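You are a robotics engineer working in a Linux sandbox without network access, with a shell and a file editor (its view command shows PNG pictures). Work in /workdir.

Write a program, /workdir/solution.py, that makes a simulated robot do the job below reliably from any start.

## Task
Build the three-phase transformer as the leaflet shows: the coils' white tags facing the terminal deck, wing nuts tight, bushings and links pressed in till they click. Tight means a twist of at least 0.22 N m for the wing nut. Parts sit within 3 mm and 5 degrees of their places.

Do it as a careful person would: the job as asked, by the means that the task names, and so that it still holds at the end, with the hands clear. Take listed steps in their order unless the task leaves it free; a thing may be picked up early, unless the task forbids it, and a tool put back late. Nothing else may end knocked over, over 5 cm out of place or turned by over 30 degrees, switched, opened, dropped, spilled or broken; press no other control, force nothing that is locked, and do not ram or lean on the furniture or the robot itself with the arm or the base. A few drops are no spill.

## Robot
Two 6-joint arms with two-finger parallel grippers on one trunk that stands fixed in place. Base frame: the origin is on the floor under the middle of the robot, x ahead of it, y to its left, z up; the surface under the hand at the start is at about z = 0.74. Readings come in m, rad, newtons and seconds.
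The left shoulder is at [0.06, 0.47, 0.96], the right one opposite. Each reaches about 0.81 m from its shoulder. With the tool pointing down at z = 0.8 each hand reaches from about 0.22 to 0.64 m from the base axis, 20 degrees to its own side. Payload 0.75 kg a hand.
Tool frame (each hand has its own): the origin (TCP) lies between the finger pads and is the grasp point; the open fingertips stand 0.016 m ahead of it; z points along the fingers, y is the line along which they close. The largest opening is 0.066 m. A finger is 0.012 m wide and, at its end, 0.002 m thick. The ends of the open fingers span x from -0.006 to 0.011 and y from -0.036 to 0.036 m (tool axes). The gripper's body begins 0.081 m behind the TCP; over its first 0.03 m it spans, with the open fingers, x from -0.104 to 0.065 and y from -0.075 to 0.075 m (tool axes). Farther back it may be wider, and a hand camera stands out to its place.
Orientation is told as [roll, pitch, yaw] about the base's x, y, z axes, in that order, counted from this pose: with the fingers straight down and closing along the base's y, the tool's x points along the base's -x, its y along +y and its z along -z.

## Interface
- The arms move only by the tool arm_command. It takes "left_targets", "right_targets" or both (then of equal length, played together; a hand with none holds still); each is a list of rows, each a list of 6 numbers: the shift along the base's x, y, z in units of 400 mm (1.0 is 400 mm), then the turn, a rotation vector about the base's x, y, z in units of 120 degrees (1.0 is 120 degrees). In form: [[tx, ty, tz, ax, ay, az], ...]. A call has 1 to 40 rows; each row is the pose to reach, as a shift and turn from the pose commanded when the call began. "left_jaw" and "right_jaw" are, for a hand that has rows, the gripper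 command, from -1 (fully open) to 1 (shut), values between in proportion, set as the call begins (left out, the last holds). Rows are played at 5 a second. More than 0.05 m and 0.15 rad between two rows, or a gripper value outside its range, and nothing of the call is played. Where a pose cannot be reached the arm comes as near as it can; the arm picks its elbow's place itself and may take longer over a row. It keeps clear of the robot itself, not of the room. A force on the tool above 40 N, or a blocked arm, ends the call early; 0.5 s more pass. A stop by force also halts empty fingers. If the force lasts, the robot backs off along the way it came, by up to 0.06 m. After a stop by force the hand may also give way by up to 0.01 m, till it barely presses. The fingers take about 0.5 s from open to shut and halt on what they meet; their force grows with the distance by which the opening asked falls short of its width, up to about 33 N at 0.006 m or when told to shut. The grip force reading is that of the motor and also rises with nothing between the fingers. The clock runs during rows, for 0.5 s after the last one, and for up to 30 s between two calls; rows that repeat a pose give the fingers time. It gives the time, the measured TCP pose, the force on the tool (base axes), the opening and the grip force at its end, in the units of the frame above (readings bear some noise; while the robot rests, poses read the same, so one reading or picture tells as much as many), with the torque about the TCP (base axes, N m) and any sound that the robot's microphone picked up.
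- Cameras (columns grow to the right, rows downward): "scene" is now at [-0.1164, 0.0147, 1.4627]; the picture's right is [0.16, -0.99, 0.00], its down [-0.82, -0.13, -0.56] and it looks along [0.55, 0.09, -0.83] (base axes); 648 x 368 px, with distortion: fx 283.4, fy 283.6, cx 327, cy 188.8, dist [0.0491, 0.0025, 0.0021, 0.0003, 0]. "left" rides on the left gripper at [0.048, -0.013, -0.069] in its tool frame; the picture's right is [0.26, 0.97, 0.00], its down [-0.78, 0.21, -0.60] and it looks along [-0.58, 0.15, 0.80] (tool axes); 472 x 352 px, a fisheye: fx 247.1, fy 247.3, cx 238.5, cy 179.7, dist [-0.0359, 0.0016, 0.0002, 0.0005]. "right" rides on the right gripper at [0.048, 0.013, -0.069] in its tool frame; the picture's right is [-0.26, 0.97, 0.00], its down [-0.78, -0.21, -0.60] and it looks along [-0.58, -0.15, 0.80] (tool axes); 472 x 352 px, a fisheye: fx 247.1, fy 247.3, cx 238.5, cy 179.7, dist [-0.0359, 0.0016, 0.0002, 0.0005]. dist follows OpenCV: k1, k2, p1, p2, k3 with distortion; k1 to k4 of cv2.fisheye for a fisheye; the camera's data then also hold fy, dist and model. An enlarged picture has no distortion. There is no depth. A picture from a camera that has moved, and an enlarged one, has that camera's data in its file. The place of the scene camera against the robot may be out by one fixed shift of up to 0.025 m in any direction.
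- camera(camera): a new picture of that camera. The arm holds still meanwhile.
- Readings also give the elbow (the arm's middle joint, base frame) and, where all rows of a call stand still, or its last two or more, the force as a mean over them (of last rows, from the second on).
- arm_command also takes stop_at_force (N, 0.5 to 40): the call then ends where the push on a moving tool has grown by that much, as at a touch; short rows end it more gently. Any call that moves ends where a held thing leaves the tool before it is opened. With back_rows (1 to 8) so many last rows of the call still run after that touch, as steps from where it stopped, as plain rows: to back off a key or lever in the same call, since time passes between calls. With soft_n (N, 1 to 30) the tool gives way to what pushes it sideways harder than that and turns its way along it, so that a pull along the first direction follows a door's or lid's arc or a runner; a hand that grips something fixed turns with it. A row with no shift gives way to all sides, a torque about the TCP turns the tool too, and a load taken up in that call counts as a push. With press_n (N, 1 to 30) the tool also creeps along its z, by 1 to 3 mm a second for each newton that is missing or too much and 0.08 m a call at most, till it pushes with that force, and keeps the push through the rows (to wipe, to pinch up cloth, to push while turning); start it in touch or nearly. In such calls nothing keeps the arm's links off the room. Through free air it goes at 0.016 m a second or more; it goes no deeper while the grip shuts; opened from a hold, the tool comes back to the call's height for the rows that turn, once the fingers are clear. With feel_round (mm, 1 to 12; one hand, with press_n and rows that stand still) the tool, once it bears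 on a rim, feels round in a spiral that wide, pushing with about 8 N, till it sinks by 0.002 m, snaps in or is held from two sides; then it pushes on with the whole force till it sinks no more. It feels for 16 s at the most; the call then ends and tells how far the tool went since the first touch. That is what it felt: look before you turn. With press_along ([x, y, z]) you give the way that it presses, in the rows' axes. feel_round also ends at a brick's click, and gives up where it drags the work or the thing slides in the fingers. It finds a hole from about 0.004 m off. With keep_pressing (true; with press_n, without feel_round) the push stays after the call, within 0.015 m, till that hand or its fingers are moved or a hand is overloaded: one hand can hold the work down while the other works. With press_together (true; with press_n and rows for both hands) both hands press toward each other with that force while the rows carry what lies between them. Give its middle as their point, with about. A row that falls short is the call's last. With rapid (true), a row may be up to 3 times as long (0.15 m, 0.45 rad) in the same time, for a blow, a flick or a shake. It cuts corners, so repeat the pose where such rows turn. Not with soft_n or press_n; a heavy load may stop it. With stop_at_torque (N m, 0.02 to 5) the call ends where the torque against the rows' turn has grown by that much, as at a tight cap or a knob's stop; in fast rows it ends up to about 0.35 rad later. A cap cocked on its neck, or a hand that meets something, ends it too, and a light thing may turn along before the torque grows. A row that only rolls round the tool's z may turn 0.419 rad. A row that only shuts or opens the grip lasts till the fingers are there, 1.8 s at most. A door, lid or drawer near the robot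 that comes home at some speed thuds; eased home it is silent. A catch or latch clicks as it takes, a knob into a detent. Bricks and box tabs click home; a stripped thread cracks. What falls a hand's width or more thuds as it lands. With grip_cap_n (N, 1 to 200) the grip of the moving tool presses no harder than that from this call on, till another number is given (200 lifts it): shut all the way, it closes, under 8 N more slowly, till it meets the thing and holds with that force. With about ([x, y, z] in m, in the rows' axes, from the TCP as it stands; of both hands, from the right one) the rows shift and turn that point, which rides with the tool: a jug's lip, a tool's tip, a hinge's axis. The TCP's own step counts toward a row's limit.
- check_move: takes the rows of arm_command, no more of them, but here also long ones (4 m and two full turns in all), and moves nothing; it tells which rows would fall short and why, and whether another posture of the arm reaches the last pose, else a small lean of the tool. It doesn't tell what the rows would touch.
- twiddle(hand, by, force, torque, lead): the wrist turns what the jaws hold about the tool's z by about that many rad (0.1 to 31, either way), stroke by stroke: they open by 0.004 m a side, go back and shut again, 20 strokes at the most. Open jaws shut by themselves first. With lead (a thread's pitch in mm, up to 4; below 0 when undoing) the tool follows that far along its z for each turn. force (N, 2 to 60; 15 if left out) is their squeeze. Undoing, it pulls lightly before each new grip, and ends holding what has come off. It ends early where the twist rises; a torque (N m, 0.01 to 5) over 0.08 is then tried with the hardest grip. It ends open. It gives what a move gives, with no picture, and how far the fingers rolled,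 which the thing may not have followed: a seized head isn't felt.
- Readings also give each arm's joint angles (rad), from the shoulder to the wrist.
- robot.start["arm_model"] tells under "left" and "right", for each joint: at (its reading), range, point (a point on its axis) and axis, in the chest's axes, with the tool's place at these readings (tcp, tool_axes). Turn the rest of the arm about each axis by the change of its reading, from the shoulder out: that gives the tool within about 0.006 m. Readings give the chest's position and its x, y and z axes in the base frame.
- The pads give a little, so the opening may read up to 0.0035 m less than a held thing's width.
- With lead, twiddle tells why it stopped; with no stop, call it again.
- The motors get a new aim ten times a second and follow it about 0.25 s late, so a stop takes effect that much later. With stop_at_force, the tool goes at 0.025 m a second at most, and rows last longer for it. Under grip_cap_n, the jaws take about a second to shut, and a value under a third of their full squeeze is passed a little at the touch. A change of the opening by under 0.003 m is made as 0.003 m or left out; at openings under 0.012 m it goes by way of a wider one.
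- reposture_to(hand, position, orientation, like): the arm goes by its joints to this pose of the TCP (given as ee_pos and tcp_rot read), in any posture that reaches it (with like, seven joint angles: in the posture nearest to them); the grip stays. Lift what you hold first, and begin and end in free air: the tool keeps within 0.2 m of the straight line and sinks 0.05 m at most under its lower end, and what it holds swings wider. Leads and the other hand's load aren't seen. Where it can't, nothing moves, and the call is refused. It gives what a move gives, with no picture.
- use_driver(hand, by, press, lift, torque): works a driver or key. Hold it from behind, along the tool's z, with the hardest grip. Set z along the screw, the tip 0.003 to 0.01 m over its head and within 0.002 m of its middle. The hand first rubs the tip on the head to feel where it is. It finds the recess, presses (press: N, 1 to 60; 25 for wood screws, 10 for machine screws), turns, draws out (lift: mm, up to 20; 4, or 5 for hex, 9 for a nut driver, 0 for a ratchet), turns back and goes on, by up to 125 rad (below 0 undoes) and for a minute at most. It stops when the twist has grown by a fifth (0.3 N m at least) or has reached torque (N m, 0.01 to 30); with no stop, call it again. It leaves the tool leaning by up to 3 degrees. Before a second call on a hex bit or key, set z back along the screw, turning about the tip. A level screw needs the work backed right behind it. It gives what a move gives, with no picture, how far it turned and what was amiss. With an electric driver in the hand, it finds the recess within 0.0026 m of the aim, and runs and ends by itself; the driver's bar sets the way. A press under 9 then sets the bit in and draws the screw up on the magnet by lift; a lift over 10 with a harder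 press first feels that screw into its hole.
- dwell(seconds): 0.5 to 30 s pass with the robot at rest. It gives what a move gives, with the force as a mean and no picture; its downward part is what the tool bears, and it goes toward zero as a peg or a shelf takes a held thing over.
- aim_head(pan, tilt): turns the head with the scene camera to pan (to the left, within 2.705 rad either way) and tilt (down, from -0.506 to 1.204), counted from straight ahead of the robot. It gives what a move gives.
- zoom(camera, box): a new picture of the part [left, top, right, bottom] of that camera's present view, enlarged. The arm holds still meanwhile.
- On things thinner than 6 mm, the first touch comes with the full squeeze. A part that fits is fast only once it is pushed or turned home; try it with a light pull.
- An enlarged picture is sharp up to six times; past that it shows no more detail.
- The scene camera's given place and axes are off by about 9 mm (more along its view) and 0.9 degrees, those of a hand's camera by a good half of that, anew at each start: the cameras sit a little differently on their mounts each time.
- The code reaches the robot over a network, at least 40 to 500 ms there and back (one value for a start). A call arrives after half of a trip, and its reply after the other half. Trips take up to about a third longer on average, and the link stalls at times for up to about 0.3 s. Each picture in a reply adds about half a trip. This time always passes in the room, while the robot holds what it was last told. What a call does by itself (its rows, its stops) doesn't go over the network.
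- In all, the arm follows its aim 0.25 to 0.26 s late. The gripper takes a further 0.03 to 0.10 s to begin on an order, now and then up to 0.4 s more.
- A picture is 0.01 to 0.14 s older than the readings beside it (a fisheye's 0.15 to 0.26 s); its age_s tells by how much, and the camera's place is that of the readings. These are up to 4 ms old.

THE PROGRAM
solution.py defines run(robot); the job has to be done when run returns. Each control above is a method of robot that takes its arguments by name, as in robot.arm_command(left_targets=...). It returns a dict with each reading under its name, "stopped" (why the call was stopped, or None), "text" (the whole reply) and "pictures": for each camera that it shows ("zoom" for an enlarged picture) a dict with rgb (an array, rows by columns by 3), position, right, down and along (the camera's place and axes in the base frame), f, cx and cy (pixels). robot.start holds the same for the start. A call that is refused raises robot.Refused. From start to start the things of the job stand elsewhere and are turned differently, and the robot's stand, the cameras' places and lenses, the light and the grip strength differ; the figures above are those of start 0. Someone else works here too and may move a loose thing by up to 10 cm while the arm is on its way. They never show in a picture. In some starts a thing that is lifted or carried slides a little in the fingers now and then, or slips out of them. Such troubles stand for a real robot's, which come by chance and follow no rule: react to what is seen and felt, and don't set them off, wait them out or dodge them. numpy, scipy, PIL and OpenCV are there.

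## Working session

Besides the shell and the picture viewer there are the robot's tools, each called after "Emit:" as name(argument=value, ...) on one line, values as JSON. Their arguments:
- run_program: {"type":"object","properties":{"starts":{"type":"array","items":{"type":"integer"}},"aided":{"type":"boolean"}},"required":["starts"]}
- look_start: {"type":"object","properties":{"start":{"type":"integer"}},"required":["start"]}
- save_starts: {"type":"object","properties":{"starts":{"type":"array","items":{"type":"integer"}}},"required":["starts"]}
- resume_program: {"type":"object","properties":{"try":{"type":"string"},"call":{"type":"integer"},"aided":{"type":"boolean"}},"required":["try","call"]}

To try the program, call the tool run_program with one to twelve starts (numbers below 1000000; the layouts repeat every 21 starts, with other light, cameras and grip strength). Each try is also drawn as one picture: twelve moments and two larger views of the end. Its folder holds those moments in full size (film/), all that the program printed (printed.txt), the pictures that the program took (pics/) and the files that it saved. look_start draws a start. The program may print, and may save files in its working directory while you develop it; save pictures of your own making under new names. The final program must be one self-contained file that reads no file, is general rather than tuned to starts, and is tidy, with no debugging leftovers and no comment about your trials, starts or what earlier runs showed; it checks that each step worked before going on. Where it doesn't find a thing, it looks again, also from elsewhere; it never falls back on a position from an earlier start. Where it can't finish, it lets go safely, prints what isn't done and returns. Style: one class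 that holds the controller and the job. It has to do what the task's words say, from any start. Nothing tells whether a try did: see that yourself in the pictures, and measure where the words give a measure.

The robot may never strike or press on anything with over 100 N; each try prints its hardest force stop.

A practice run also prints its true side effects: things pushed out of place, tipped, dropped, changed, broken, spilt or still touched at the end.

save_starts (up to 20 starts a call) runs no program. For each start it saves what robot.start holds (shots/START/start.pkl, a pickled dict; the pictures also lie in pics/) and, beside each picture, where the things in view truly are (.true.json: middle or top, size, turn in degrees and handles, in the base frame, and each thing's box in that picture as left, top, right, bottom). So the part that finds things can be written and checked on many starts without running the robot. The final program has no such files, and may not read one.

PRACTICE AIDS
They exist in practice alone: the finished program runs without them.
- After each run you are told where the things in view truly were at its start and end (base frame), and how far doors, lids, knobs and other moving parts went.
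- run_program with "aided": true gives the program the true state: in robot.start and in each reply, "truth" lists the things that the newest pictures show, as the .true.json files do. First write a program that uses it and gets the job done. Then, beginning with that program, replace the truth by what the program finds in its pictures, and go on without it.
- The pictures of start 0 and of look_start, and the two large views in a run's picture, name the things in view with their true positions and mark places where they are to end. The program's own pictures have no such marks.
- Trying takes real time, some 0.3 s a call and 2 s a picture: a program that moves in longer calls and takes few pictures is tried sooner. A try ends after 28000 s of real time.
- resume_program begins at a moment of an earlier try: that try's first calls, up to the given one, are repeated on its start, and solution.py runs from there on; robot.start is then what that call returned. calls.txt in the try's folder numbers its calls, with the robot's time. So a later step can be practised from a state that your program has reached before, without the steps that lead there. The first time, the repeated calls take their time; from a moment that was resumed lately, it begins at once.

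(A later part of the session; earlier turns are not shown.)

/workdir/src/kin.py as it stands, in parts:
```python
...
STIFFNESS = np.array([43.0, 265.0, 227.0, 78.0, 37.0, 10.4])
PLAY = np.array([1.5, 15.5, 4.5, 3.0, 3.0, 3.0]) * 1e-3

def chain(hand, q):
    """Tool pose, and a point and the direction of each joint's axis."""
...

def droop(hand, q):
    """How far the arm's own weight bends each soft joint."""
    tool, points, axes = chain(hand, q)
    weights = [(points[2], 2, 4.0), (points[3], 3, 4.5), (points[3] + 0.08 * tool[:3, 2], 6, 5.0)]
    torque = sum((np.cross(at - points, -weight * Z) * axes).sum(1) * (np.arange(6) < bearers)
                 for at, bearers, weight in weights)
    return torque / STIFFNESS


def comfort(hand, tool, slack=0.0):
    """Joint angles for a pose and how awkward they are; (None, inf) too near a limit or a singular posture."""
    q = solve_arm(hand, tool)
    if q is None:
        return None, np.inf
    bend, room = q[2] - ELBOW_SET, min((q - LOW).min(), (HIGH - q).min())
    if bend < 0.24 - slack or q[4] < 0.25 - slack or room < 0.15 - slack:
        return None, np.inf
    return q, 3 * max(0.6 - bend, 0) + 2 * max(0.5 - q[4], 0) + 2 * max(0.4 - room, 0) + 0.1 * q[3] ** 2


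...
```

```bash
cd /workdir && python - <<'E'
s=open('src/kin.py').read()
a=s.index('def droop'); b=s.index('def comfort')
s=s[:a]+'''def droop(hand, q, load=0.0):
    """How far the weight of the arm and its load bends each soft joint, and the play that friction leaves it."""
    tool, points, axes = chain(hand, q)
    weights = [(points[2], 2, 8.5), (points[3] + 0.08 * tool[:3, 2], 6, 5.0), (tool[:3, 3], 6, load)]
    bent = sum((np.cross(at - points, -weight * Z) * axes).sum(1) * (np.arange(6) < bearers)
               for at, bearers, weight in weights) / STIFFNESS
    return bent, PLAY + RUB * np.abs(bent)


'''+s[b:]
s=s.replace('PLAY = np.array([1.5, 15.5, 4.5, 3.0, 3.0, 3.0]) * 1e-3','PLAY = np.array([1.0, 3.9, 0.6, 2.5, 2.5, 3.5]) * 1e-3\nRUB = np.array([0.0, 0.5, 0.7, 0.0, 0.0, 0.0])')
s=s.replace("(points[2], 2, 8.5)","(points[2], 2, 14.0)")
open('src/kin.py','w').write(s)
E
cd tools; python fr5.py
```

```text
27 droop at start (array([ 0.   ,  0.016,  0.007, -0.   , -0.   ,  0.   ]), array([0.001, 0.012, 0.005, 0.003, 0.003, 0.004]), array([ 0.   ,  0.016,  0.007, -0.   , -0.   ,  0.   ]), array([0.001, 0.012, 0.005, 0.003, 0.003, 0.004]), array([ 0.   ,  0.016,  0.007, -0.   , -0.   ,  0.   ]), array([0.001, 0.012, 0.005, 0.003, 0.003, 0.004]), array([ 0.   ,  0.016,  0.007, -0.   , -0.   ,  0.   ]), array([0.001, 0.012, 0.005, 0.003, 0.003, 0.004]), array([ 0.   ,  0.016,  0.007, -0.   , -0.   ,  0.   ]), array([0.001, 0.012, 0.005, 0.003, 0.003, 0.004]), array([ 0.   ,  0.016,  0.007, -0.   , -0.   ,  0.   ]), array([0.001, 0.012, 0.005, 0.003, 0.003, 0.004]), array([ 0.   ,  0.016,  0.007, -0.   , -0.   ,  0.   ]), array([0.001, 0.012, 0.005, 0.003, 0.003, 0.004]), array([ 0.   ,  0.016,  0.007, -0.   , -0.   ,  0.   ]), array([0.001, 0.012, 0.005, 0.003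, 0.003, 0.004]), array([ 0.   ,  0.016,  0.007, -0.   , -0.   ,  0.   ]), array([0.001, 0.012, 0.005, 0.003, 0.003, 0.004]), array([ 0.   ,  0.016,  0.007, -0.   , -0.   ,  0.   ]), array([0.001, 0.012, 0.005, 0.003, 0.003, 0.004]), array([ 0.   ,  0.016,  0.007, -0.   , -0.   ,  0.   ]), array([0.001, 0.012, 0.005, 0.003, 0.003, 0.004]), array([ 0.   ,  0.016,  0.007, -0.   , -0.   ,  0.   ]), array([0.001, 0.012, 0.005, 0.003, 0.003, 0.004]), array([ 0.   ,  0.016,  0.007, -0.   , -0.   ,  0.   ]), array([0.001, 0.012, 0.005, 0.003, 0.003, 0.004]), array([ 0.   ,  0.016,  0.007, -0.   , -0.   ,  0.   ]), array([0.001, 0.012, 0.005, 0.003, 0.003, 0.004]), array([ 0.   ,  0.016,  0.007, -0.   , -0.   ,  0.   ]), array([0.001, 0.012, 0.005, 0.003, 0.003, 0.004]), array([ 0.   ,  0.016,  0.007, -0.   , -0.   ,  0.   ]), array([0.001, 0.012, 0.005, 0.003, 0.003, 0.004]), array([ 0.   ,  0.016,  0.007, -0.   , -0.   ,  0.   ]), array([0.001, 0.012, 0.005, 0.003, 0.003, 0.004]), array([ 0.   ,  0.016,  0.007, -0.   , -0.   ,  0.   ]), array([0.001, 0.012, 0.005, 0.003, 0.003, 0.004]), array([ 0.   ,  0.016,  0.007, -0.   , -0.   ,  0.   ]), array([0.001, 0.012, 0.005, 0.003, 0.003, 0.004]), array([ 0.   ,  0.016,  0.007, -0.   , -0.   ,  0.   ]), array([0.001, 0.012, 0.005, 0.003, 0.003, 0.004]), array([ 0.   ,  0.016,  0.007, -0.   , -0.   ,  0.   ]), array([0.001, 0.012, 0.005, 0.003, 0.003, 0.004]), array([ 0.   ,  0.016,  0.007, -0.   , -0.   ,  0.   ]), array([0.001, 0.012, 0.005, 0.003, 0.003, 0.004]), array([ 0.   ,  0.016,  0.007, -0.   , -0.   ,  0.   ]), array([0.001, 0.012, 0.005, 0.003, 0.003, 0.004]), array([ 0.   ,  0.016,  0.007, -0.   , -0.   ,  0.   ]), array([0.001, 0.012, 0.005, 0.003, 0.003, 0.004]), array([ 0.   ,  0.016,  0.007, -0.   , -0.   ,  0.   ]),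 array([0.001, 0.012, 0.005, 0.003, 0.003, 0.004]), array([ 0.   ,  0.016,  0.007, -0.   , -0.   ,  0.   ]), array([0.001, 0.012, 0.005, 0.003, 0.003, 0.004]), array([ 0.   ,  0.016,  0.007, -0.   , -0.   ,  0.   ]), array([0.001, 0.012, 0.005, 0.003, 0.003, 0.004]), array([ 0.   ,  0.016,  0.007, -0.   , -0.   ,  0.   ]), array([0.001, 0.012, 0.005, 0.003, 0.003, 0.004]), array([ 0.   ,  0.016,  0.007, -0.   , -0.   ,  0.   ]), array([0.001, 0.012, 0.005, 0.003, 0.003, 0.004]), array([ 0.   ,  0.016,  0.007, -0.   , -0.   ,  0.   ]), array([0.001, 0.012, 0.005, 0.003, 0.003, 0.004]), array([ 0.   ,  0.016,  0.007, -0.   , -0.   ,  0.   ]), array([0.001, 0.012, 0.005, 0.003, 0.003, 0.004]), array([ 0.   ,  0.016,  0.007, -0.   , -0.   ,  0.   ]), array([0.001, 0.012, 0.005, 0.003, 0.003, 0.004]), array([ 0.   ,  0.016,  0.007, -0.   , -0.   ,  0.   ]), array([0.001, 0.012, 0.005, 0.003, 0.003, 0.004]), array([ 0.   ,  0.016,  0.007, -0.   , -0.   ,  0.   ]), array([0.001, 0.012, 0.005, 0.003, 0.003, 0.004]), array([ 0.   ,  0.016,  0.007, -0.   , -0.   ,  0.   ]), array([0.001, 0.012, 0.005, 0.003, 0.003, 0.004]), array([ 0.   ,  0.016,  0.007, -0.   , -0.   ,  0.   ]), array([0.001, 0.012, 0.005, 0.003, 0.003, 0.004]), array([ 0.   ,  0.016,  0.007, -0.   , -0.   ,  0.   ]), array([0.001, 0.012, 0.005, 0.003, 0.003, 0.004]), array([ 0.   ,  0.016,  0.007, -0.   , -0.   ,  0.   ]), array([0.001, 0.012, 0.005, 0.003, 0.003, 0.004]), array([ 0.   ,  0.016,  0.007, -0.   , -0.   ,  0.   ]), array([0.001, 0.012, 0.005, 0.003, 0.003, 0.004]), array([ 0.   ,  0.016,  0.007, -0.   , -0.   ,  0.   ]), array([0.001, 0.012, 0.005, 0.003, 0.003, 0.004]), array([ 0.   ,  0.016,  0.007, -0.   , -0.   ,  0.   ]), array([0.001, 0.012, 0.005, 0.003, 0.003, 0.004]), array([ 0.   ,  0.016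,  0.007, -0.   , -0.   ,  0.   ]), array([0.001, 0.012, 0.005, 0.003, 0.003, 0.004]), array([ 0.   ,  0.016,  0.007, -0.   , -0.   ,  0.   ]), array([0.001, 0.012, 0.005, 0.003, 0.003, 0.004]), array([ 0.   ,  0.016,  0.007, -0.   , -0.   ,  0.   ]), array([0.001, 0.012, 0.005, 0.003, 0.003, 0.004]), array([ 0.   ,  0.016,  0.007, -0.   , -0.   ,  0.   ]), array([0.001, 0.012, 0.005, 0.003, 0.003, 0.004]), array([ 0.   ,  0.016,  0.007, -0.   , -0.   ,  0.   ]), array([0.001, 0.012, 0.005, 0.003, 0.003, 0.004]), array([ 0.   ,  0.016,  0.007, -0.   , -0.   ,  0.   ]), array([0.001, 0.012, 0.005, 0.003, 0.003, 0.004]), array([ 0.   ,  0.016,  0.007, -0.   , -0.   ,  0.   ]), array([0.001, 0.012, 0.005, 0.003, 0.003, 0.004]), array([ 0.   ,  0.016,  0.007, -0.   , -0.   ,  0.   ]), array([0.001, 0.012, 0.005, 0.003, 0.003, 0.004]), array([ 0.   ,  0.016,  0.007, -0.   , -0.   ,  0.   ]), array([0.001, 0.012, 0.005, 0.003, 0.003, 0.004]), array([ 0.   ,  0.016,  0.007, -0.   , -0.   ,  0.   ]), array([0.001, 0.012, 0.005, 0.003, 0.003, 0.004]), array([ 0.   ,  0.016,  0.007, -0.   , -0.   ,  0.   ]), array([0.001, 0.012, 0.005, 0.003, 0.003, 0.004]), array([ 0.   ,  0.016,  0.007, -0.   , -0.   ,  0.   ]), array([0.001, 0.012, 0.005, 0.003, 0.003, 0.004]), array([ 0.   ,  0.016,  0.007, -0.   , -0.   ,  0.   ]), array([0.001, 0.012, 0.005, 0.003, 0.003, 0.004]), array([ 0.   ,  0.016,  0.007, -0.   , -0.   ,  0.   ]), array([0.001, 0.012, 0.005, 0.003, 0.003, 0.004]), array([ 0.   ,  0.016,  0.007, -0.   , -0.   ,  0.   ]), array([0.001, 0.012, 0.005, 0.003, 0.003, 0.004]), array([ 0.   ,  0.016,  0.007, -0.   , -0.   ,  0.   ]), array([0.001, 0.012, 0.005, 0.003, 0.003, 0.004]), array([ 0.   ,  0.016,  0.007, -0.   , -0.   ,  0.   ]), array([0.001, 0.012, 0.005, 0.003, 0.003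, 0.004]), array([ 0.   ,  0.016,  0.007, -0.   , -0.   ,  0.   ]), array([0.001, 0.012, 0.005, 0.003, 0.003, 0.004]), array([ 0.   ,  0.016,  0.007, -0.   , -0.   ,  0.   ]), array([0.001, 0.012, 0.005, 0.003, 0.003, 0.004]), array([ 0.   ,  0.016,  0.007, -0.   , -0.   ,  0.   ]), array([0.001, 0.012, 0.005, 0.003, 0.003, 0.004]), array([ 0.   ,  0.016,  0.007, -0.   , -0.   ,  0.   ]), array([0.001, 0.012, 0.005, 0.003, 0.003, 0.004]), array([ 0.   ,  0.016,  0.007, -0.   , -0.   ,  0.   ]), array([0.001, 0.012, 0.005, 0.003, 0.003, 0.004]), array([ 0.   ,  0.016,  0.007, -0.   , -0.   ,  0.   ]), array([0.001, 0.012, 0.005, 0.003, 0.003, 0.004]), array([ 0.   ,  0.016,  0.007, -0.   , -0.   ,  0.   ]), array([0.001, 0.012, 0.005, 0.003, 0.003, 0.004]), array([ 0.   ,  0.016,  0.007, -0.   , -0.   ,  0.   ]), array([0.001, 0.012, 0.005, 0.003, 0.003, 0.004]), array([ 0.   ,  0.016,  0.007, -0.   , -0.   ,  0.   ]), array([0.001, 0.012, 0.005, 0.003, 0.003, 0.004]), array([ 0.   ,  0.016,  0.007, -0.   , -0.   ,  0.   ]), array([0.001, 0.012, 0.005, 0.003, 0.003, 0.004]), array([ 0.   ,  0.016,  0.007, -0.   , -0.   ,  0.   ]), array([0.001, 0.012, 0.005, 0.003, 0.003, 0.004]), array([ 0.   ,  0.016,  0.007, -0.   , -0.   ,  0.   ]), array([0.001, 0.012, 0.005, 0.003, 0.003, 0.004]), array([ 0.   ,  0.016,  0.007, -0.   , -0.   ,  0.   ]), array([0.001, 0.012, 0.005, 0.003, 0.003, 0.004]), array([ 0.   ,  0.016,  0.007, -0.   , -0.   ,  0.   ]), array([0.001, 0.012, 0.005, 0.003, 0.003, 0.004]), array([ 0.   ,  0.016,  0.007, -0.   , -0.   ,  0.   ]), array([0.001, 0.012, 0.005, 0.003, 0.003, 0.004]), array([ 0.   ,  0.016,  0.007, -0.   , -0.   ,  0.   ]), array([0.001, 0.012, 0.005, 0.003, 0.003, 0.004]), array([ 0.   ,  0.016,  0.007, -0.   , -0.   ,  0.   ]), array([0.001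, 0.012, 0.005, 0.003, 0.003, 0.004]), array([ 0.   ,  0.016,  0.007, -0.   , -0.   ,  0.   ]), array([0.001, 0.012, 0.005, 0.003, 0.003, 0.004]), array([ 0.   ,  0.016,  0.007, -0.   , -0.   ,  0.   ]), array([0.001, 0.012, 0.005, 0.003, 0.003, 0.004]), array([ 0.   ,  0.016,  0.007, -0.   , -0.   ,  0.   ]), array([0.001, 0.012, 0.005, 0.003, 0.003, 0.004]), array([ 0.   ,  0.016,  0.007, -0.   , -0.   ,  0.   ]), array([0.001, 0.012, 0.005, 0.003, 0.003, 0.004]), array([ 0.   ,  0.016,  0.007, -0.   , -0.   ,  0.   ]), array([0.001, 0.012, 0.005, 0.003, 0.003, 0.004]), array([ 0.   ,  0.016,  0.007, -0.   , -0.   ,  0.   ]), array([0.001, 0.012, 0.005, 0.003, 0.003, 0.004]), array([ 0.   ,  0.016,  0.007, -0.   , -0.   ,  0.   ]), array([0.001, 0.012, 0.005, 0.003, 0.003, 0.004]), array([ 0.   ,  0.016,  0.007, -0.   , -0.   ,  0.   ]), array([0.001, 0.012, 0.005, 0.003, 0.003, 0.004]), array([ 0.   ,  0.016,  0.007, -0.   , -0.   ,  0.   ]), array([0.001, 0.012, 0.005, 0.003, 0.003, 0.004]), array([ 0.   ,  0.016,  0.007, -0.   , -0.   ,  0.   ]), array([0.001, 0.012, 0.005, 0.003, 0.003, 0.004]), array([ 0.   ,  0.016,  0.007, -0.   , -0.   ,  0.   ]), array([0.001, 0.012, 0.005, 0.003, 0.003, 0.004]), array([ 0.   ,  0.016,  0.007, -0.   , -0.   ,  0.   ]), array([0.001, 0.012, 0.005, 0.003, 0.003, 0.004]), array([ 0.   ,  0.016,  0.007, -0.   , -0.   ,  0.   ]), array([0.001, 0.012, 0.005, 0.003, 0.003, 0.004]), array([ 0.   ,  0.016,  0.007, -0.   , -0.   ,  0.   ]), array([0.001, 0.012, 0.005, 0.003, 0.003, 0.004]), array([ 0.   ,  0.016,  0.007, -0.   , -0.   ,  0.   ]), array([0.001, 0.012, 0.005, 0.003, 0.003, 0.004]), array([ 0.   ,  0.016,  0.007, -0.   , -0.   ,  0.   ]), array([0.001, 0.012, 0.005, 0.003, 0.003, 0.004]), array([ 0.   ,  0.016,  0.007, -0.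   , -0.   ,  0.   ]), array([0.001, 0.012, 0.005, 0.003, 0.003, 0.004]), array([ 0.   ,  0.016,  0.007, -0.   , -0.   ,  0.   ]), array([0.001, 0.012, 0.005, 0.003, 0.003, 0.004]), array([ 0.   ,  0.016,  0.007, -0.   , -0.   ,  0.   ]), array([0.001, 0.012, 0.005, 0.003, 0.003, 0.004]), array([ 0.   ,  0.016,  0.007, -0.   , -0.   ,  0.   ]), array([0.001, 0.012, 0.005, 0.003, 0.003, 0.004]), array([ 0.   ,  0.016,  0.007, -0.   , -0.   ,  0.   ]), array([0.001, 0.012, 0.005, 0.003, 0.003, 0.004]), array([ 0.   ,  0.016,  0.007, -0.   , -0.   ,  0.   ]), array([0.001, 0.012, 0.005, 0.003, 0.003, 0.004]), array([ 0.   ,  0.016,  0.007, -0.   , -0.   ,  0.   ]), array([0.001, 0.012, 0.005, 0.003, 0.003, 0.004]), array([ 0.   ,  0.016,  0.007, -0.   , -0.   ,  0.   ]), array([0.001, 0.012, 0.005, 0.003, 0.003, 0.004]), array([ 0.   ,  0.016,  0.007, -0.   , -0.   ,  0.   ]), array([0.001, 0.012, 0.005, 0.003, 0.003, 0.004]), array([ 0.   ,  0.016,  0.007, -0.   , -0.   ,  0.   ]), array([0.001, 0.012, 0.005, 0.003, 0.003, 0.004]), array([ 0.   ,  0.016,  0.007, -0.   , -0.   ,  0.   ]), array([0.001, 0.012, 0.005, 0.003, 0.003, 0.004]), array([ 0.   ,  0.016,  0.007, -0.   , -0.   ,  0.   ]), array([0.001, 0.012, 0.005, 0.003, 0.003, 0.004]), array([ 0.   ,  0.016,  0.007, -0.   , -0.   ,  0.   ]), array([0.001, 0.012, 0.005, 0.003, 0.003, 0.004]), array([ 0.   ,  0.016,  0.007, -0.   , -0.   ,  0.   ]), array([0.001, 0.012, 0.005, 0.003, 0.003, 0.004]), array([ 0.   ,  0.016,  0.007, -0.   , -0.   ,  0.   ]), array([0.001, 0.012, 0.005, 0.003, 0.003, 0.004]), array([ 0.   ,  0.016,  0.007, -0.   , -0.   ,  0.   ]), array([0.001, 0.012, 0.005, 0.003, 0.003, 0.004]), array([ 0.   ,  0.016,  0.007, -0.   , -0.   ,  0.   ]), array([0.001, 0.012, 0.005, 0.003, 0.003, 0.004]),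 array([ 0.   ,  0.016,  0.007, -0.   , -0.   ,  0.   ]), array([0.001, 0.012, 0.005, 0.003, 0.003, 0.004]), array([ 0.   ,  0.016,  0.007, -0.   , -0.   ,  0.   ]), array([0.001, 0.012, 0.005, 0.003, 0.003, 0.004]), array([ 0.   ,  0.016,  0.007, -0.   , -0.   ,  0.   ]), array([0.001, 0.012, 0.005, 0.003, 0.003, 0.004]), array([ 0.   ,  0.016,  0.007, -0.   , -0.   ,  0.   ]), array([0.001, 0.012, 0.005, 0.003, 0.003, 0.004]), array([ 0.   ,  0.016,  0.007, -0.   , -0.   ,  0.   ]), array([0.001, 0.012, 0.005, 0.003, 0.003, 0.004]), array([ 0.   ,  0.016,  0.007, -0.   , -0.   ,  0.   ]), array([0.001, 0.012, 0.005, 0.003, 0.003, 0.004]), array([ 0.   ,  0.016,  0.007, -0.   , -0.   ,  0.   ]), array([0.001, 0.012, 0.005, 0.003, 0.003, 0.004]), array([ 0.   ,  0.016,  0.007, -0.   , -0.   ,  0.   ]), array([0.001, 0.012, 0.005, 0.003, 0.003, 0.004]), array([ 0.   ,  0.016,  0.007, -0.   , -0.   ,  0.   ]), array([0.001, 0.012, 0.005, 0.003, 0.003, 0.004]), array([ 0.   ,  0.016,  0.007, -0.   , -0.   ,  0.   ]), array([0.001, 0.012, 0.005, 0.003, 0.003, 0.004]), array([ 0.   ,  0.016,  0.007, -0.   , -0.   ,  0.   ]), array([0.001, 0.012, 0.005, 0.003, 0.003, 0.004]), array([ 0.   ,  0.016,  0.007, -0.   , -0.   ,  0.   ]), array([0.001, 0.012, 0.005, 0.003, 0.003, 0.004]), array([ 0.   ,  0.016,  0.007, -0.   , -0.   ,  0.   ]), array([0.001, 0.012, 0.005, 0.003, 0.003, 0.004]), array([ 0.   ,  0.016,  0.007, -0.   , -0.   ,  0.   ]), array([0.001, 0.012, 0.005, 0.003, 0.003, 0.004]), array([ 0.   ,  0.016,  0.007, -0.   , -0.   ,  0.   ]), array([0.001, 0.012, 0.005, 0.003, 0.003, 0.004]), array([ 0.   ,  0.016,  0.007, -0.   , -0.   ,  0.   ]), array([0.001, 0.012, 0.005, 0.003, 0.003, 0.004]), array([ 0.   ,  0.016,  0.007, -0.   , -0.   ,  0.   ]), array([0.001, 0.012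, 0.005, 0.003, 0.003, 0.004]), array([ 0.   ,  0.016,  0.007, -0.   , -0.   ,  0.   ]), array([0.001, 0.012, 0.005, 0.003, 0.003, 0.004]), array([ 0.   ,  0.016,  0.007, -0.   , -0.   ,  0.   ]), array([0.001, 0.012, 0.005, 0.003, 0.003, 0.004]), array([ 0.   ,  0.016,  0.007, -0.   , -0.   ,  0.   ]), array([0.001, 0.012, 0.005, 0.003, 0.003, 0.004]), array([ 0.   ,  0.016,  0.007, -0.   , -0.   ,  0.   ...
< truncated lines 1-7 >
...014,  0.007, -0.   , -0.   ,  0.   ]), array([0.001, 0.011, 0.005, 0.003, 0.003, 0.004]), array([ 0.   ,  0.014,  0.007, -0.   , -0.   ,  0.   ]), array([0.001, 0.011, 0.005, 0.003, 0.003, 0.004]), array([ 0.   ,  0.014,  0.007, -0.   , -0.   ,  0.   ]), array([0.001, 0.011, 0.005, 0.003, 0.003, 0.004]), array([ 0.   ,  0.014,  0.007, -0.   , -0.   ,  0.   ]), array([0.001, 0.011, 0.005, 0.003, 0.003, 0.004]), array([ 0.   ,  0.014,  0.007, -0.   , -0.   ,  0.   ]), array([0.001, 0.011, 0.005, 0.003, 0.003, 0.004]), array([ 0.   ,  0.014,  0.007, -0.   , -0.   ,  0.   ]), array([0.001, 0.011, 0.005, 0.003, 0.003, 0.004]), array([ 0.   ,  0.014,  0.007, -0.   , -0.   ,  0.   ]), array([0.001, 0.011, 0.005, 0.003, 0.003, 0.004]), array([ 0.   ,  0.014,  0.007, -0.   , -0.   ,  0.   ]), array([0.001, 0.011, 0.005, 0.003, 0.003, 0.004]), array([ 0.   ,  0.014,  0.007, -0.   , -0.   ,  0.   ]), array([0.001, 0.011, 0.005, 0.003, 0.003, 0.004]), array([ 0.   ,  0.014,  0.007, -0.   , -0.   ,  0.   ]), array([0.001, 0.011, 0.005, 0.003, 0.003, 0.004]), array([ 0.   ,  0.014,  0.007, -0.   , -0.   ,  0.   ]), array([0.001, 0.011, 0.005, 0.003, 0.003, 0.004]), array([ 0.   ,  0.014,  0.007, -0.   , -0.   ,  0.   ]), array([0.001, 0.011, 0.005, 0.003, 0.003, 0.004]), array([ 0.   ,  0.014,  0.007, -0.   , -0.   ,  0.   ]), array([0.001, 0.011, 0.005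, 0.003, 0.003, 0.004]), array([ 0.   ,  0.014,  0.007, -0.   , -0.   ,  0.   ]), array([0.001, 0.011, 0.005, 0.003, 0.003, 0.004]), array([ 0.   ,  0.014,  0.007, -0.   , -0.   ,  0.   ]), array([0.001, 0.011, 0.005, 0.003, 0.003, 0.004]), array([ 0.   ,  0.014,  0.007, -0.   , -0.   ,  0.   ]), array([0.001, 0.011, 0.005, 0.003, 0.003, 0.004]), array([ 0.   ,  0.014,  0.007, -0.   , -0.   ,  0.   ]), array([0.001, 0.011, 0.005, 0.003, 0.003, 0.004]), array([ 0.   ,  0.014,  0.007, -0.   , -0.   ,  0.   ]), array([0.001, 0.011, 0.005, 0.003, 0.003, 0.004]), array([ 0.   ,  0.014,  0.007, -0.   , -0.   ,  0.   ]), array([0.001, 0.011, 0.005, 0.003, 0.003, 0.004]), array([ 0.   ,  0.014,  0.007, -0.   , -0.   ,  0.   ]), array([0.001, 0.011, 0.005, 0.003, 0.003, 0.004]), array([ 0.   ,  0.014,  0.007, -0.   , -0.   ,  0.   ]), array([0.001, 0.011, 0.005, 0.003, 0.003, 0.004]), array([ 0.   ,  0.014,  0.007, -0.   , -0.   ,  0.   ]), array([0.001, 0.011, 0.005, 0.003, 0.003, 0.004]), array([ 0.   ,  0.014,  0.007, -0.   , -0.   ,  0.   ]), array([0.001, 0.011, 0.005, 0.003, 0.003, 0.004]), array([ 0.   ,  0.014,  0.007, -0.   , -0.   ,  0.   ]), array([0.001, 0.011, 0.005, 0.003, 0.003, 0.004]), array([ 0.   ,  0.014,  0.007, -0.   , -0.   ,  0.   ]), array([0.001, 0.011, 0.005, 0.003, 0.003, 0.004]), array([ 0.   ,  0.014,  0.007, -0.   , -0.   ,  0.   ]), array([0.001, 0.011, 0.005, 0.003, 0.003, 0.004]), array([ 0.   ,  0.014,  0.007, -0.   , -0.   ,  0.   ]), array([0.001, 0.011, 0.005, 0.003, 0.003, 0.004]), array([ 0.   ,  0.014,  0.007, -0.   , -0.   ,  0.   ]), array([0.001, 0.011, 0.005, 0.003, 0.003, 0.004]), array([ 0.   ,  0.014,  0.007, -0.   , -0.   ,  0.   ]), array([0.001, 0.011, 0.005, 0.003, 0.003, 0.004]), array([ 0.   ,  0.014,  0.007, -0.   , -0.   ,  0.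   ]), array([0.001, 0.011, 0.005, 0.003, 0.003, 0.004]), array([ 0.   ,  0.014,  0.007, -0.   , -0.   ,  0.   ]), array([0.001, 0.011, 0.005, 0.003, 0.003, 0.004]), array([ 0.   ,  0.014,  0.007, -0.   , -0.   ,  0.   ]), array([0.001, 0.011, 0.005, 0.003, 0.003, 0.004]), array([ 0.   ,  0.014,  0.007, -0.   , -0.   ,  0.   ]), array([0.001, 0.011, 0.005, 0.003, 0.003, 0.004]), array([ 0.   ,  0.014,  0.007, -0.   , -0.   ,  0.   ]), array([0.001, 0.011, 0.005, 0.003, 0.003, 0.004]), array([ 0.   ,  0.014,  0.007, -0.   , -0.   ,  0.   ]), array([0.001, 0.011, 0.005, 0.003, 0.003, 0.004]), array([ 0.   ,  0.014,  0.007, -0.   , -0.   ,  0.   ]), array([0.001, 0.011, 0.005, 0.003, 0.003, 0.004]), array([ 0.   ,  0.014,  0.007, -0.   , -0.   ,  0.   ]), array([0.001, 0.011, 0.005, 0.003, 0.003, 0.004]), array([ 0.   ,  0.014,  0.007, -0.   , -0.   ,  0.   ]), array([0.001, 0.011, 0.005, 0.003, 0.003, 0.004]), array([ 0.   ,  0.014,  0.007, -0.   , -0.   ,  0.   ]), array([0.001, 0.011, 0.005, 0.003, 0.003, 0.004]), array([ 0.   ,  0.014,  0.007, -0.   , -0.   ,  0.   ]), array([0.001, 0.011, 0.005, 0.003, 0.003, 0.004]), array([ 0.   ,  0.014,  0.007, -0.   , -0.   ,  0.   ]), array([0.001, 0.011, 0.005, 0.003, 0.003, 0.004]), array([ 0.   ,  0.014,  0.007, -0.   , -0.   ,  0.   ]), array([0.001, 0.011, 0.005, 0.003, 0.003, 0.004]), array([ 0.   ,  0.014,  0.007, -0.   , -0.   ,  0.   ]), array([0.001, 0.011, 0.005, 0.003, 0.003, 0.004]), array([ 0.   ,  0.014,  0.007, -0.   , -0.   ,  0.   ]), array([0.001, 0.011, 0.005, 0.003, 0.003, 0.004]), array([ 0.   ,  0.014,  0.007, -0.   , -0.   ,  0.   ]), array([0.001, 0.011, 0.005, 0.003, 0.003, 0.004]), array([ 0.   ,  0.014,  0.007, -0.   , -0.   ,  0.   ]), array([0.001, 0.011, 0.005, 0.003, 0.003, 0.004]), array([ 0.   ,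  0.014,  0.007, -0.   , -0.   ,  0.   ]), array([0.001, 0.011, 0.005, 0.003, 0.003, 0.004]), array([ 0.   ,  0.014,  0.007, -0.   , -0.   ,  0.   ]), array([0.001, 0.011, 0.005, 0.003, 0.003, 0.004]), array([ 0.   ,  0.014,  0.007, -0.   , -0.   ,  0.   ]), array([0.001, 0.011, 0.005, 0.003, 0.003, 0.004]), array([ 0.   ,  0.014,  0.007, -0.   , -0.   ,  0.   ]), array([0.001, 0.011, 0.005, 0.003, 0.003, 0.004]), array([ 0.   ,  0.014,  0.007, -0.   , -0.   ,  0.   ]), array([0.001, 0.011, 0.005, 0.003, 0.003, 0.004]), array([ 0.   ,  0.014,  0.007, -0.   , -0.   ,  0.   ]), array([0.001, 0.011, 0.005, 0.003, 0.003, 0.004]), array([ 0.   ,  0.014,  0.007, -0.   , -0.   ,  0.   ]), array([0.001, 0.011, 0.005, 0.003, 0.003, 0.004]), array([ 0.   ,  0.014,  0.007, -0.   , -0.   ,  0.   ]), array([0.001, 0.011, 0.005, 0.003, 0.003, 0.004]), array([ 0.   ,  0.014,  0.007, -0.   , -0.   ,  0.   ]), array([0.001, 0.011, 0.005, 0.003, 0.003, 0.004]), array([ 0.   ,  0.014,  0.007, -0.   , -0.   ,  0.   ]), array([0.001, 0.011, 0.005, 0.003, 0.003, 0.004]), array([ 0.   ,  0.014,  0.007, -0.   , -0.   ,  0.   ]), array([0.001, 0.011, 0.005, 0.003, 0.003, 0.004]), array([ 0.   ,  0.014,  0.007, -0.   , -0.   ,  0.   ]), array([0.001, 0.011, 0.005, 0.003, 0.003, 0.004]), array([ 0.   ,  0.014,  0.007, -0.   , -0.   ,  0.   ]), array([0.001, 0.011, 0.005, 0.003, 0.003, 0.004]), array([ 0.   ,  0.014,  0.007, -0.   , -0.   ,  0.   ]), array([0.001, 0.011, 0.005, 0.003, 0.003, 0.004]), array([ 0.   ,  0.014,  0.007, -0.   , -0.   ,  0.   ]), array([0.001, 0.011, 0.005, 0.003, 0.003, 0.004]), array([ 0.   ,  0.014,  0.007, -0.   , -0.   ,  0.   ]), array([0.001, 0.011, 0.005, 0.003, 0.003, 0.004]), array([ 0.   ,  0.014,  0.007, -0.   , -0.   ,  0.   ]), array([0.001, 0.011, 0.005, 0.003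, 0.003, 0.004]), array([ 0.   ,  0.014,  0.007, -0.   , -0.   ,  0.   ]), array([0.001, 0.011, 0.005, 0.003, 0.003, 0.004]), array([ 0.   ,  0.014,  0.007, -0.   , -0.   ,  0.   ]), array([0.001, 0.011, 0.005, 0.003, 0.003, 0.004]), array([ 0.   ,  0.014,  0.007, -0.   , -0.   ,  0.   ]), array([0.001, 0.011, 0.005, 0.003, 0.003, 0.004]), array([ 0.   ,  0.014,  0.007, -0.   , -0.   ,  0.   ]), array([0.001, 0.011, 0.005, 0.003, 0.003, 0.004]), array([ 0.   ,  0.014,  0.007, -0.   , -0.   ,  0.   ]), array([0.001, 0.011, 0.005, 0.003, 0.003, 0.004]), array([ 0.   ,  0.014,  0.007, -0.   , -0.   ,  0.   ]), array([0.001, 0.011, 0.005, 0.003, 0.003, 0.004]), array([ 0.   ,  0.014,  0.007, -0.   , -0.   ,  0.   ]), array([0.001, 0.011, 0.005, 0.003, 0.003, 0.004]), array([ 0.   ,  0.014,  0.007, -0.   , -0.   ,  0.   ]), array([0.001, 0.011, 0.005, 0.003, 0.003, 0.004]), array([ 0.   ,  0.014,  0.007, -0.   , -0.   ,  0.   ]), array([0.001, 0.011, 0.005, 0.003, 0.003, 0.004]), array([ 0.   ,  0.014,  0.007, -0.   , -0.   ,  0.   ]), array([0.001, 0.011, 0.005, 0.003, 0.003, 0.004]), array([ 0.   ,  0.014,  0.007, -0.   , -0.   ,  0.   ]), array([0.001, 0.011, 0.005, 0.003, 0.003, 0.004]), array([ 0.   ,  0.014,  0.007, -0.   , -0.   ,  0.   ]), array([0.001, 0.011, 0.005, 0.003, 0.003, 0.004]), array([ 0.   ,  0.014,  0.007, -0.   , -0.   ,  0.   ]), array([0.001, 0.011, 0.005, 0.003, 0.003, 0.004]), array([ 0.   ,  0.014,  0.007, -0.   , -0.   ,  0.   ]), array([0.001, 0.011, 0.005, 0.003, 0.003, 0.004]), array([ 0.   ,  0.014,  0.007, -0.   , -0.   ,  0.   ]), array([0.001, 0.011, 0.005, 0.003, 0.003, 0.004]), array([ 0.   ,  0.014,  0.007, -0.   , -0.   ,  0.   ]), array([0.001, 0.011, 0.005, 0.003, 0.003, 0.004]), array([ 0.   ,  0.014,  0.007, -0.   , -0.   ,  0.   ]),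 array([0.001, 0.011, 0.005, 0.003, 0.003, 0.004]), array([ 0.   ,  0.014,  0.007, -0.   , -0.   ,  0.   ]), array([0.001, 0.011, 0.005, 0.003, 0.003, 0.004]), array([ 0.   ,  0.014,  0.007, -0.   , -0.   ,  0.   ]), array([0.001, 0.011, 0.005, 0.003, 0.003, 0.004]), array([ 0.   ,  0.014,  0.007, -0.   , -0.   ,  0.   ]), array([0.001, 0.011, 0.005, 0.003, 0.003, 0.004]), array([ 0.   ,  0.014,  0.007, -0.   , -0.   ,  0.   ]), array([0.001, 0.011, 0.005, 0.003, 0.003, 0.004]), array([ 0.   ,  0.014,  0.007, -0.   , -0.   ,  0.   ]), array([0.001, 0.011, 0.005, 0.003, 0.003, 0.004]), array([ 0.   ,  0.014,  0.007, -0.   , -0.   ,  0.   ]), array([0.001, 0.011, 0.005, 0.003, 0.003, 0.004]), array([ 0.   ,  0.014,  0.007, -0.   , -0.   ,  0.   ]), array([0.001, 0.011, 0.005, 0.003, 0.003, 0.004]), array([ 0.   ,  0.014,  0.007, -0.   , -0.   ,  0.   ]), array([0.001, 0.011, 0.005, 0.003, 0.003, 0.004]), array([ 0.   ,  0.014,  0.007, -0.   , -0.   ,  0.   ]), array([0.001, 0.011, 0.005, 0.003, 0.003, 0.004]), array([ 0.   ,  0.014,  0.007, -0.   , -0.   ,  0.   ]), array([0.001, 0.011, 0.005, 0.003, 0.003, 0.004]), array([ 0.   ,  0.014,  0.007, -0.   , -0.   ,  0.   ]), array([0.001, 0.011, 0.005, 0.003, 0.003, 0.004]), array([ 0.   ,  0.014,  0.007, -0.   , -0.   ,  0.   ]), array([0.001, 0.011, 0.005, 0.003, 0.003, 0.004]), array([ 0.   ,  0.014,  0.007, -0.   , -0.   ,  0.   ]), array([0.001, 0.011, 0.005, 0.003, 0.003, 0.004]), array([ 0.   ,  0.014,  0.007, -0.   , -0.   ,  0.   ]), array([0.001, 0.011, 0.005, 0.003, 0.003, 0.004]), array([ 0.   ,  0.014,  0.007, -0.   , -0.   ,  0.   ]), array([0.001, 0.011, 0.005, 0.003, 0.003, 0.004]), array([ 0.   ,  0.014,  0.007, -0.   , -0.   ,  0.   ]), array([0.001, 0.011, 0.005, 0.003, 0.003, 0.004]), array([ 0.   ,  0.014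,  0.007, -0.   , -0.   ,  0.   ]), array([0.001, 0.011, 0.005, 0.003, 0.003, 0.004]), array([ 0.   ,  0.014,  0.007, -0.   , -0.   ,  0.   ]), array([0.001, 0.011, 0.005, 0.003, 0.003, 0.004]), array([ 0.   ,  0.014,  0.007, -0.   , -0.   ,  0.   ]), array([0.001, 0.011, 0.005, 0.003, 0.003, 0.004]), array([ 0.   ,  0.014,  0.007, -0.   , -0.   ,  0.   ]), array([0.001, 0.011, 0.005, 0.003, 0.003, 0.004]), array([ 0.   ,  0.014,  0.007, -0.   , -0.   ,  0.   ]), array([0.001, 0.011, 0.005, 0.003, 0.003, 0.004]), array([ 0.   ,  0.014,  0.007, -0.   , -0.   ,  0.   ]), array([0.001, 0.011, 0.005, 0.003, 0.003, 0.004]), array([ 0.   ,  0.014,  0.007, -0.   , -0.   ,  0.   ]), array([0.001, 0.011, 0.005, 0.003, 0.003, 0.004]), array([ 0.   ,  0.014,  0.007, -0.   , -0.   ,  0.   ]), array([0.001, 0.011, 0.005, 0.003, 0.003, 0.004]), array([ 0.   ,  0.014,  0.007, -0.   , -0.   ,  0.   ]), array([0.001, 0.011, 0.005, 0.003, 0.003, 0.004]), array([ 0.   ,  0.014,  0.007, -0.   , -0.   ,  0.   ]), array([0.001, 0.011, 0.005, 0.003, 0.003, 0.004]), array([ 0.   ,  0.014,  0.007, -0.   , -0.   ,  0.   ]), array([0.001, 0.011, 0.005, 0.003, 0.003, 0.004]), array([ 0.   ,  0.014,  0.007, -0.   , -0.   ,  0.   ]), array([0.001, 0.011, 0.005, 0.003, 0.003, 0.004]), array([ 0.   ,  0.014,  0.007, -0.   , -0.   ,  0.   ]), array([0.001, 0.011, 0.005, 0.003, 0.003, 0.004]), array([ 0.   ,  0.014,  0.007, -0.   , -0.   ,  0.   ]), array([0.001, 0.011, 0.005, 0.003, 0.003, 0.004]), array([ 0.   ,  0.014,  0.007, -0.   , -0.   ,  0.   ]), array([0.001, 0.011, 0.005, 0.003, 0.003, 0.004]), array([ 0.   ,  0.014,  0.007, -0.   , -0.   ,  0.   ]), array([0.001, 0.011, 0.005, 0.003, 0.003, 0.004]), array([ 0.   ,  0.014,  0.007, -0.   , -0.   ,  0.   ]), array([0.001, 0.011, 0.005, 0.003, 0.003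, 0.004]), array([ 0.   ,  0.014,  0.007, -0.   , -0.   ,  0.   ]), array([0.001, 0.011, 0.005, 0.003, 0.003, 0.004]), array([ 0.   ,  0.014,  0.007, -0.   , -0.   ,  0.   ]), array([0.001, 0.011, 0.005, 0.003, 0.003, 0.004]), array([ 0.   ,  0.014,  0.007, -0.   , -0.   ,  0.   ]), array([0.001, 0.011, 0.005, 0.003, 0.003, 0.004]), array([ 0.   ,  0.014,  0.007, -0.   , -0.   ,  0.   ]), array([0.001, 0.011, 0.005, 0.003, 0.003, 0.004]), array([ 0.   ,  0.014,  0.007, -0.   , -0.   ,  0.   ]), array([0.001, 0.011, 0.005, 0.003, 0.003, 0.004]), array([ 0.   ,  0.014,  0.007, -0.   , -0.   ,  0.   ]), array([0.001, 0.011, 0.005, 0.003, 0.003, 0.004]), array([ 0.   ,  0.014,  0.007, -0.   , -0.   ,  0.   ]), array([0.001, 0.011, 0.005, 0.003, 0.003, 0.004]), array([ 0.   ,  0.014,  0.007, -0.   , -0.   ,  0.   ]), array([0.001, 0.011, 0.005, 0.003, 0.003, 0.004]), array([ 0.   ,  0.014,  0.007, -0.   , -0.   ,  0.   ]), array([0.001, 0.011, 0.005, 0.003, 0.003, 0.004]), array([ 0.   ,  0.014,  0.007, -0.   , -0.   ,  0.   ]), array([0.001, 0.011, 0.005, 0.003, 0.003, 0.004]), array([ 0.   ,  0.014,  0.007, -0.   , -0.   ,  0.   ]), array([0.001, 0.011, 0.005, 0.003, 0.003, 0.004]), array([ 0.   ,  0.014,  0.007, -0.   , -0.   ,  0.   ]), array([0.001, 0.011, 0.005, 0.003, 0.003, 0.004]), array([ 0.   ,  0.014,  0.007, -0.   , -0.   ,  0.   ]), array([0.001, 0.011, 0.005, 0.003, 0.003, 0.004]), array([ 0.   ,  0.014,  0.007, -0.   , -0.   ,  0.   ]), array([0.001, 0.011, 0.005, 0.003, 0.003, 0.004]), array([ 0.   ,  0.014,  0.007, -0.   , -0.   ,  0.   ]), array([0.001, 0.011, 0.005, 0.003, 0.003, 0.004])) [[ 0.    25.421  6.613  2.053  0.94   0.   ]
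 [ 1.    16.61   5.229  2.5    2.5    3.5  ]]TypeError: only length-1 arrays can be converted to Python scalars

The above exception was the direct cause of the following exception:

Traceback (most recent call last):
  File "/workdir/tools/fr5.py", line 25, in <module>
    s=least_squares(res,np.zeros(42),x_scale='jac'); print(s.fun[:-42].reshape(-1,6).std(0),'play',s.x[:6]*1000,'droop',s.x[6:12],'loadplay',s.x[12:18]); print(s.x[18:].reshape(4,6)*1000)
  File "/workdir/tools/fr5.py", line 22, in res
    T=chain(h,qc)[0]; C=pose(Cs[i][:3,3]+c[:3],Cs[i][:3,:3]@turn(c[3:6]))
      ~~~~~^^^^^^
  File "kin", line 67, in chain
  File "kin", line 19, in spin
    body,where=it[:2]; s=outline(view,body,where,it[2] if len(it)>2 else (),most=3000)
    ^^^
ValueError: setting an array element with a sequence.
```

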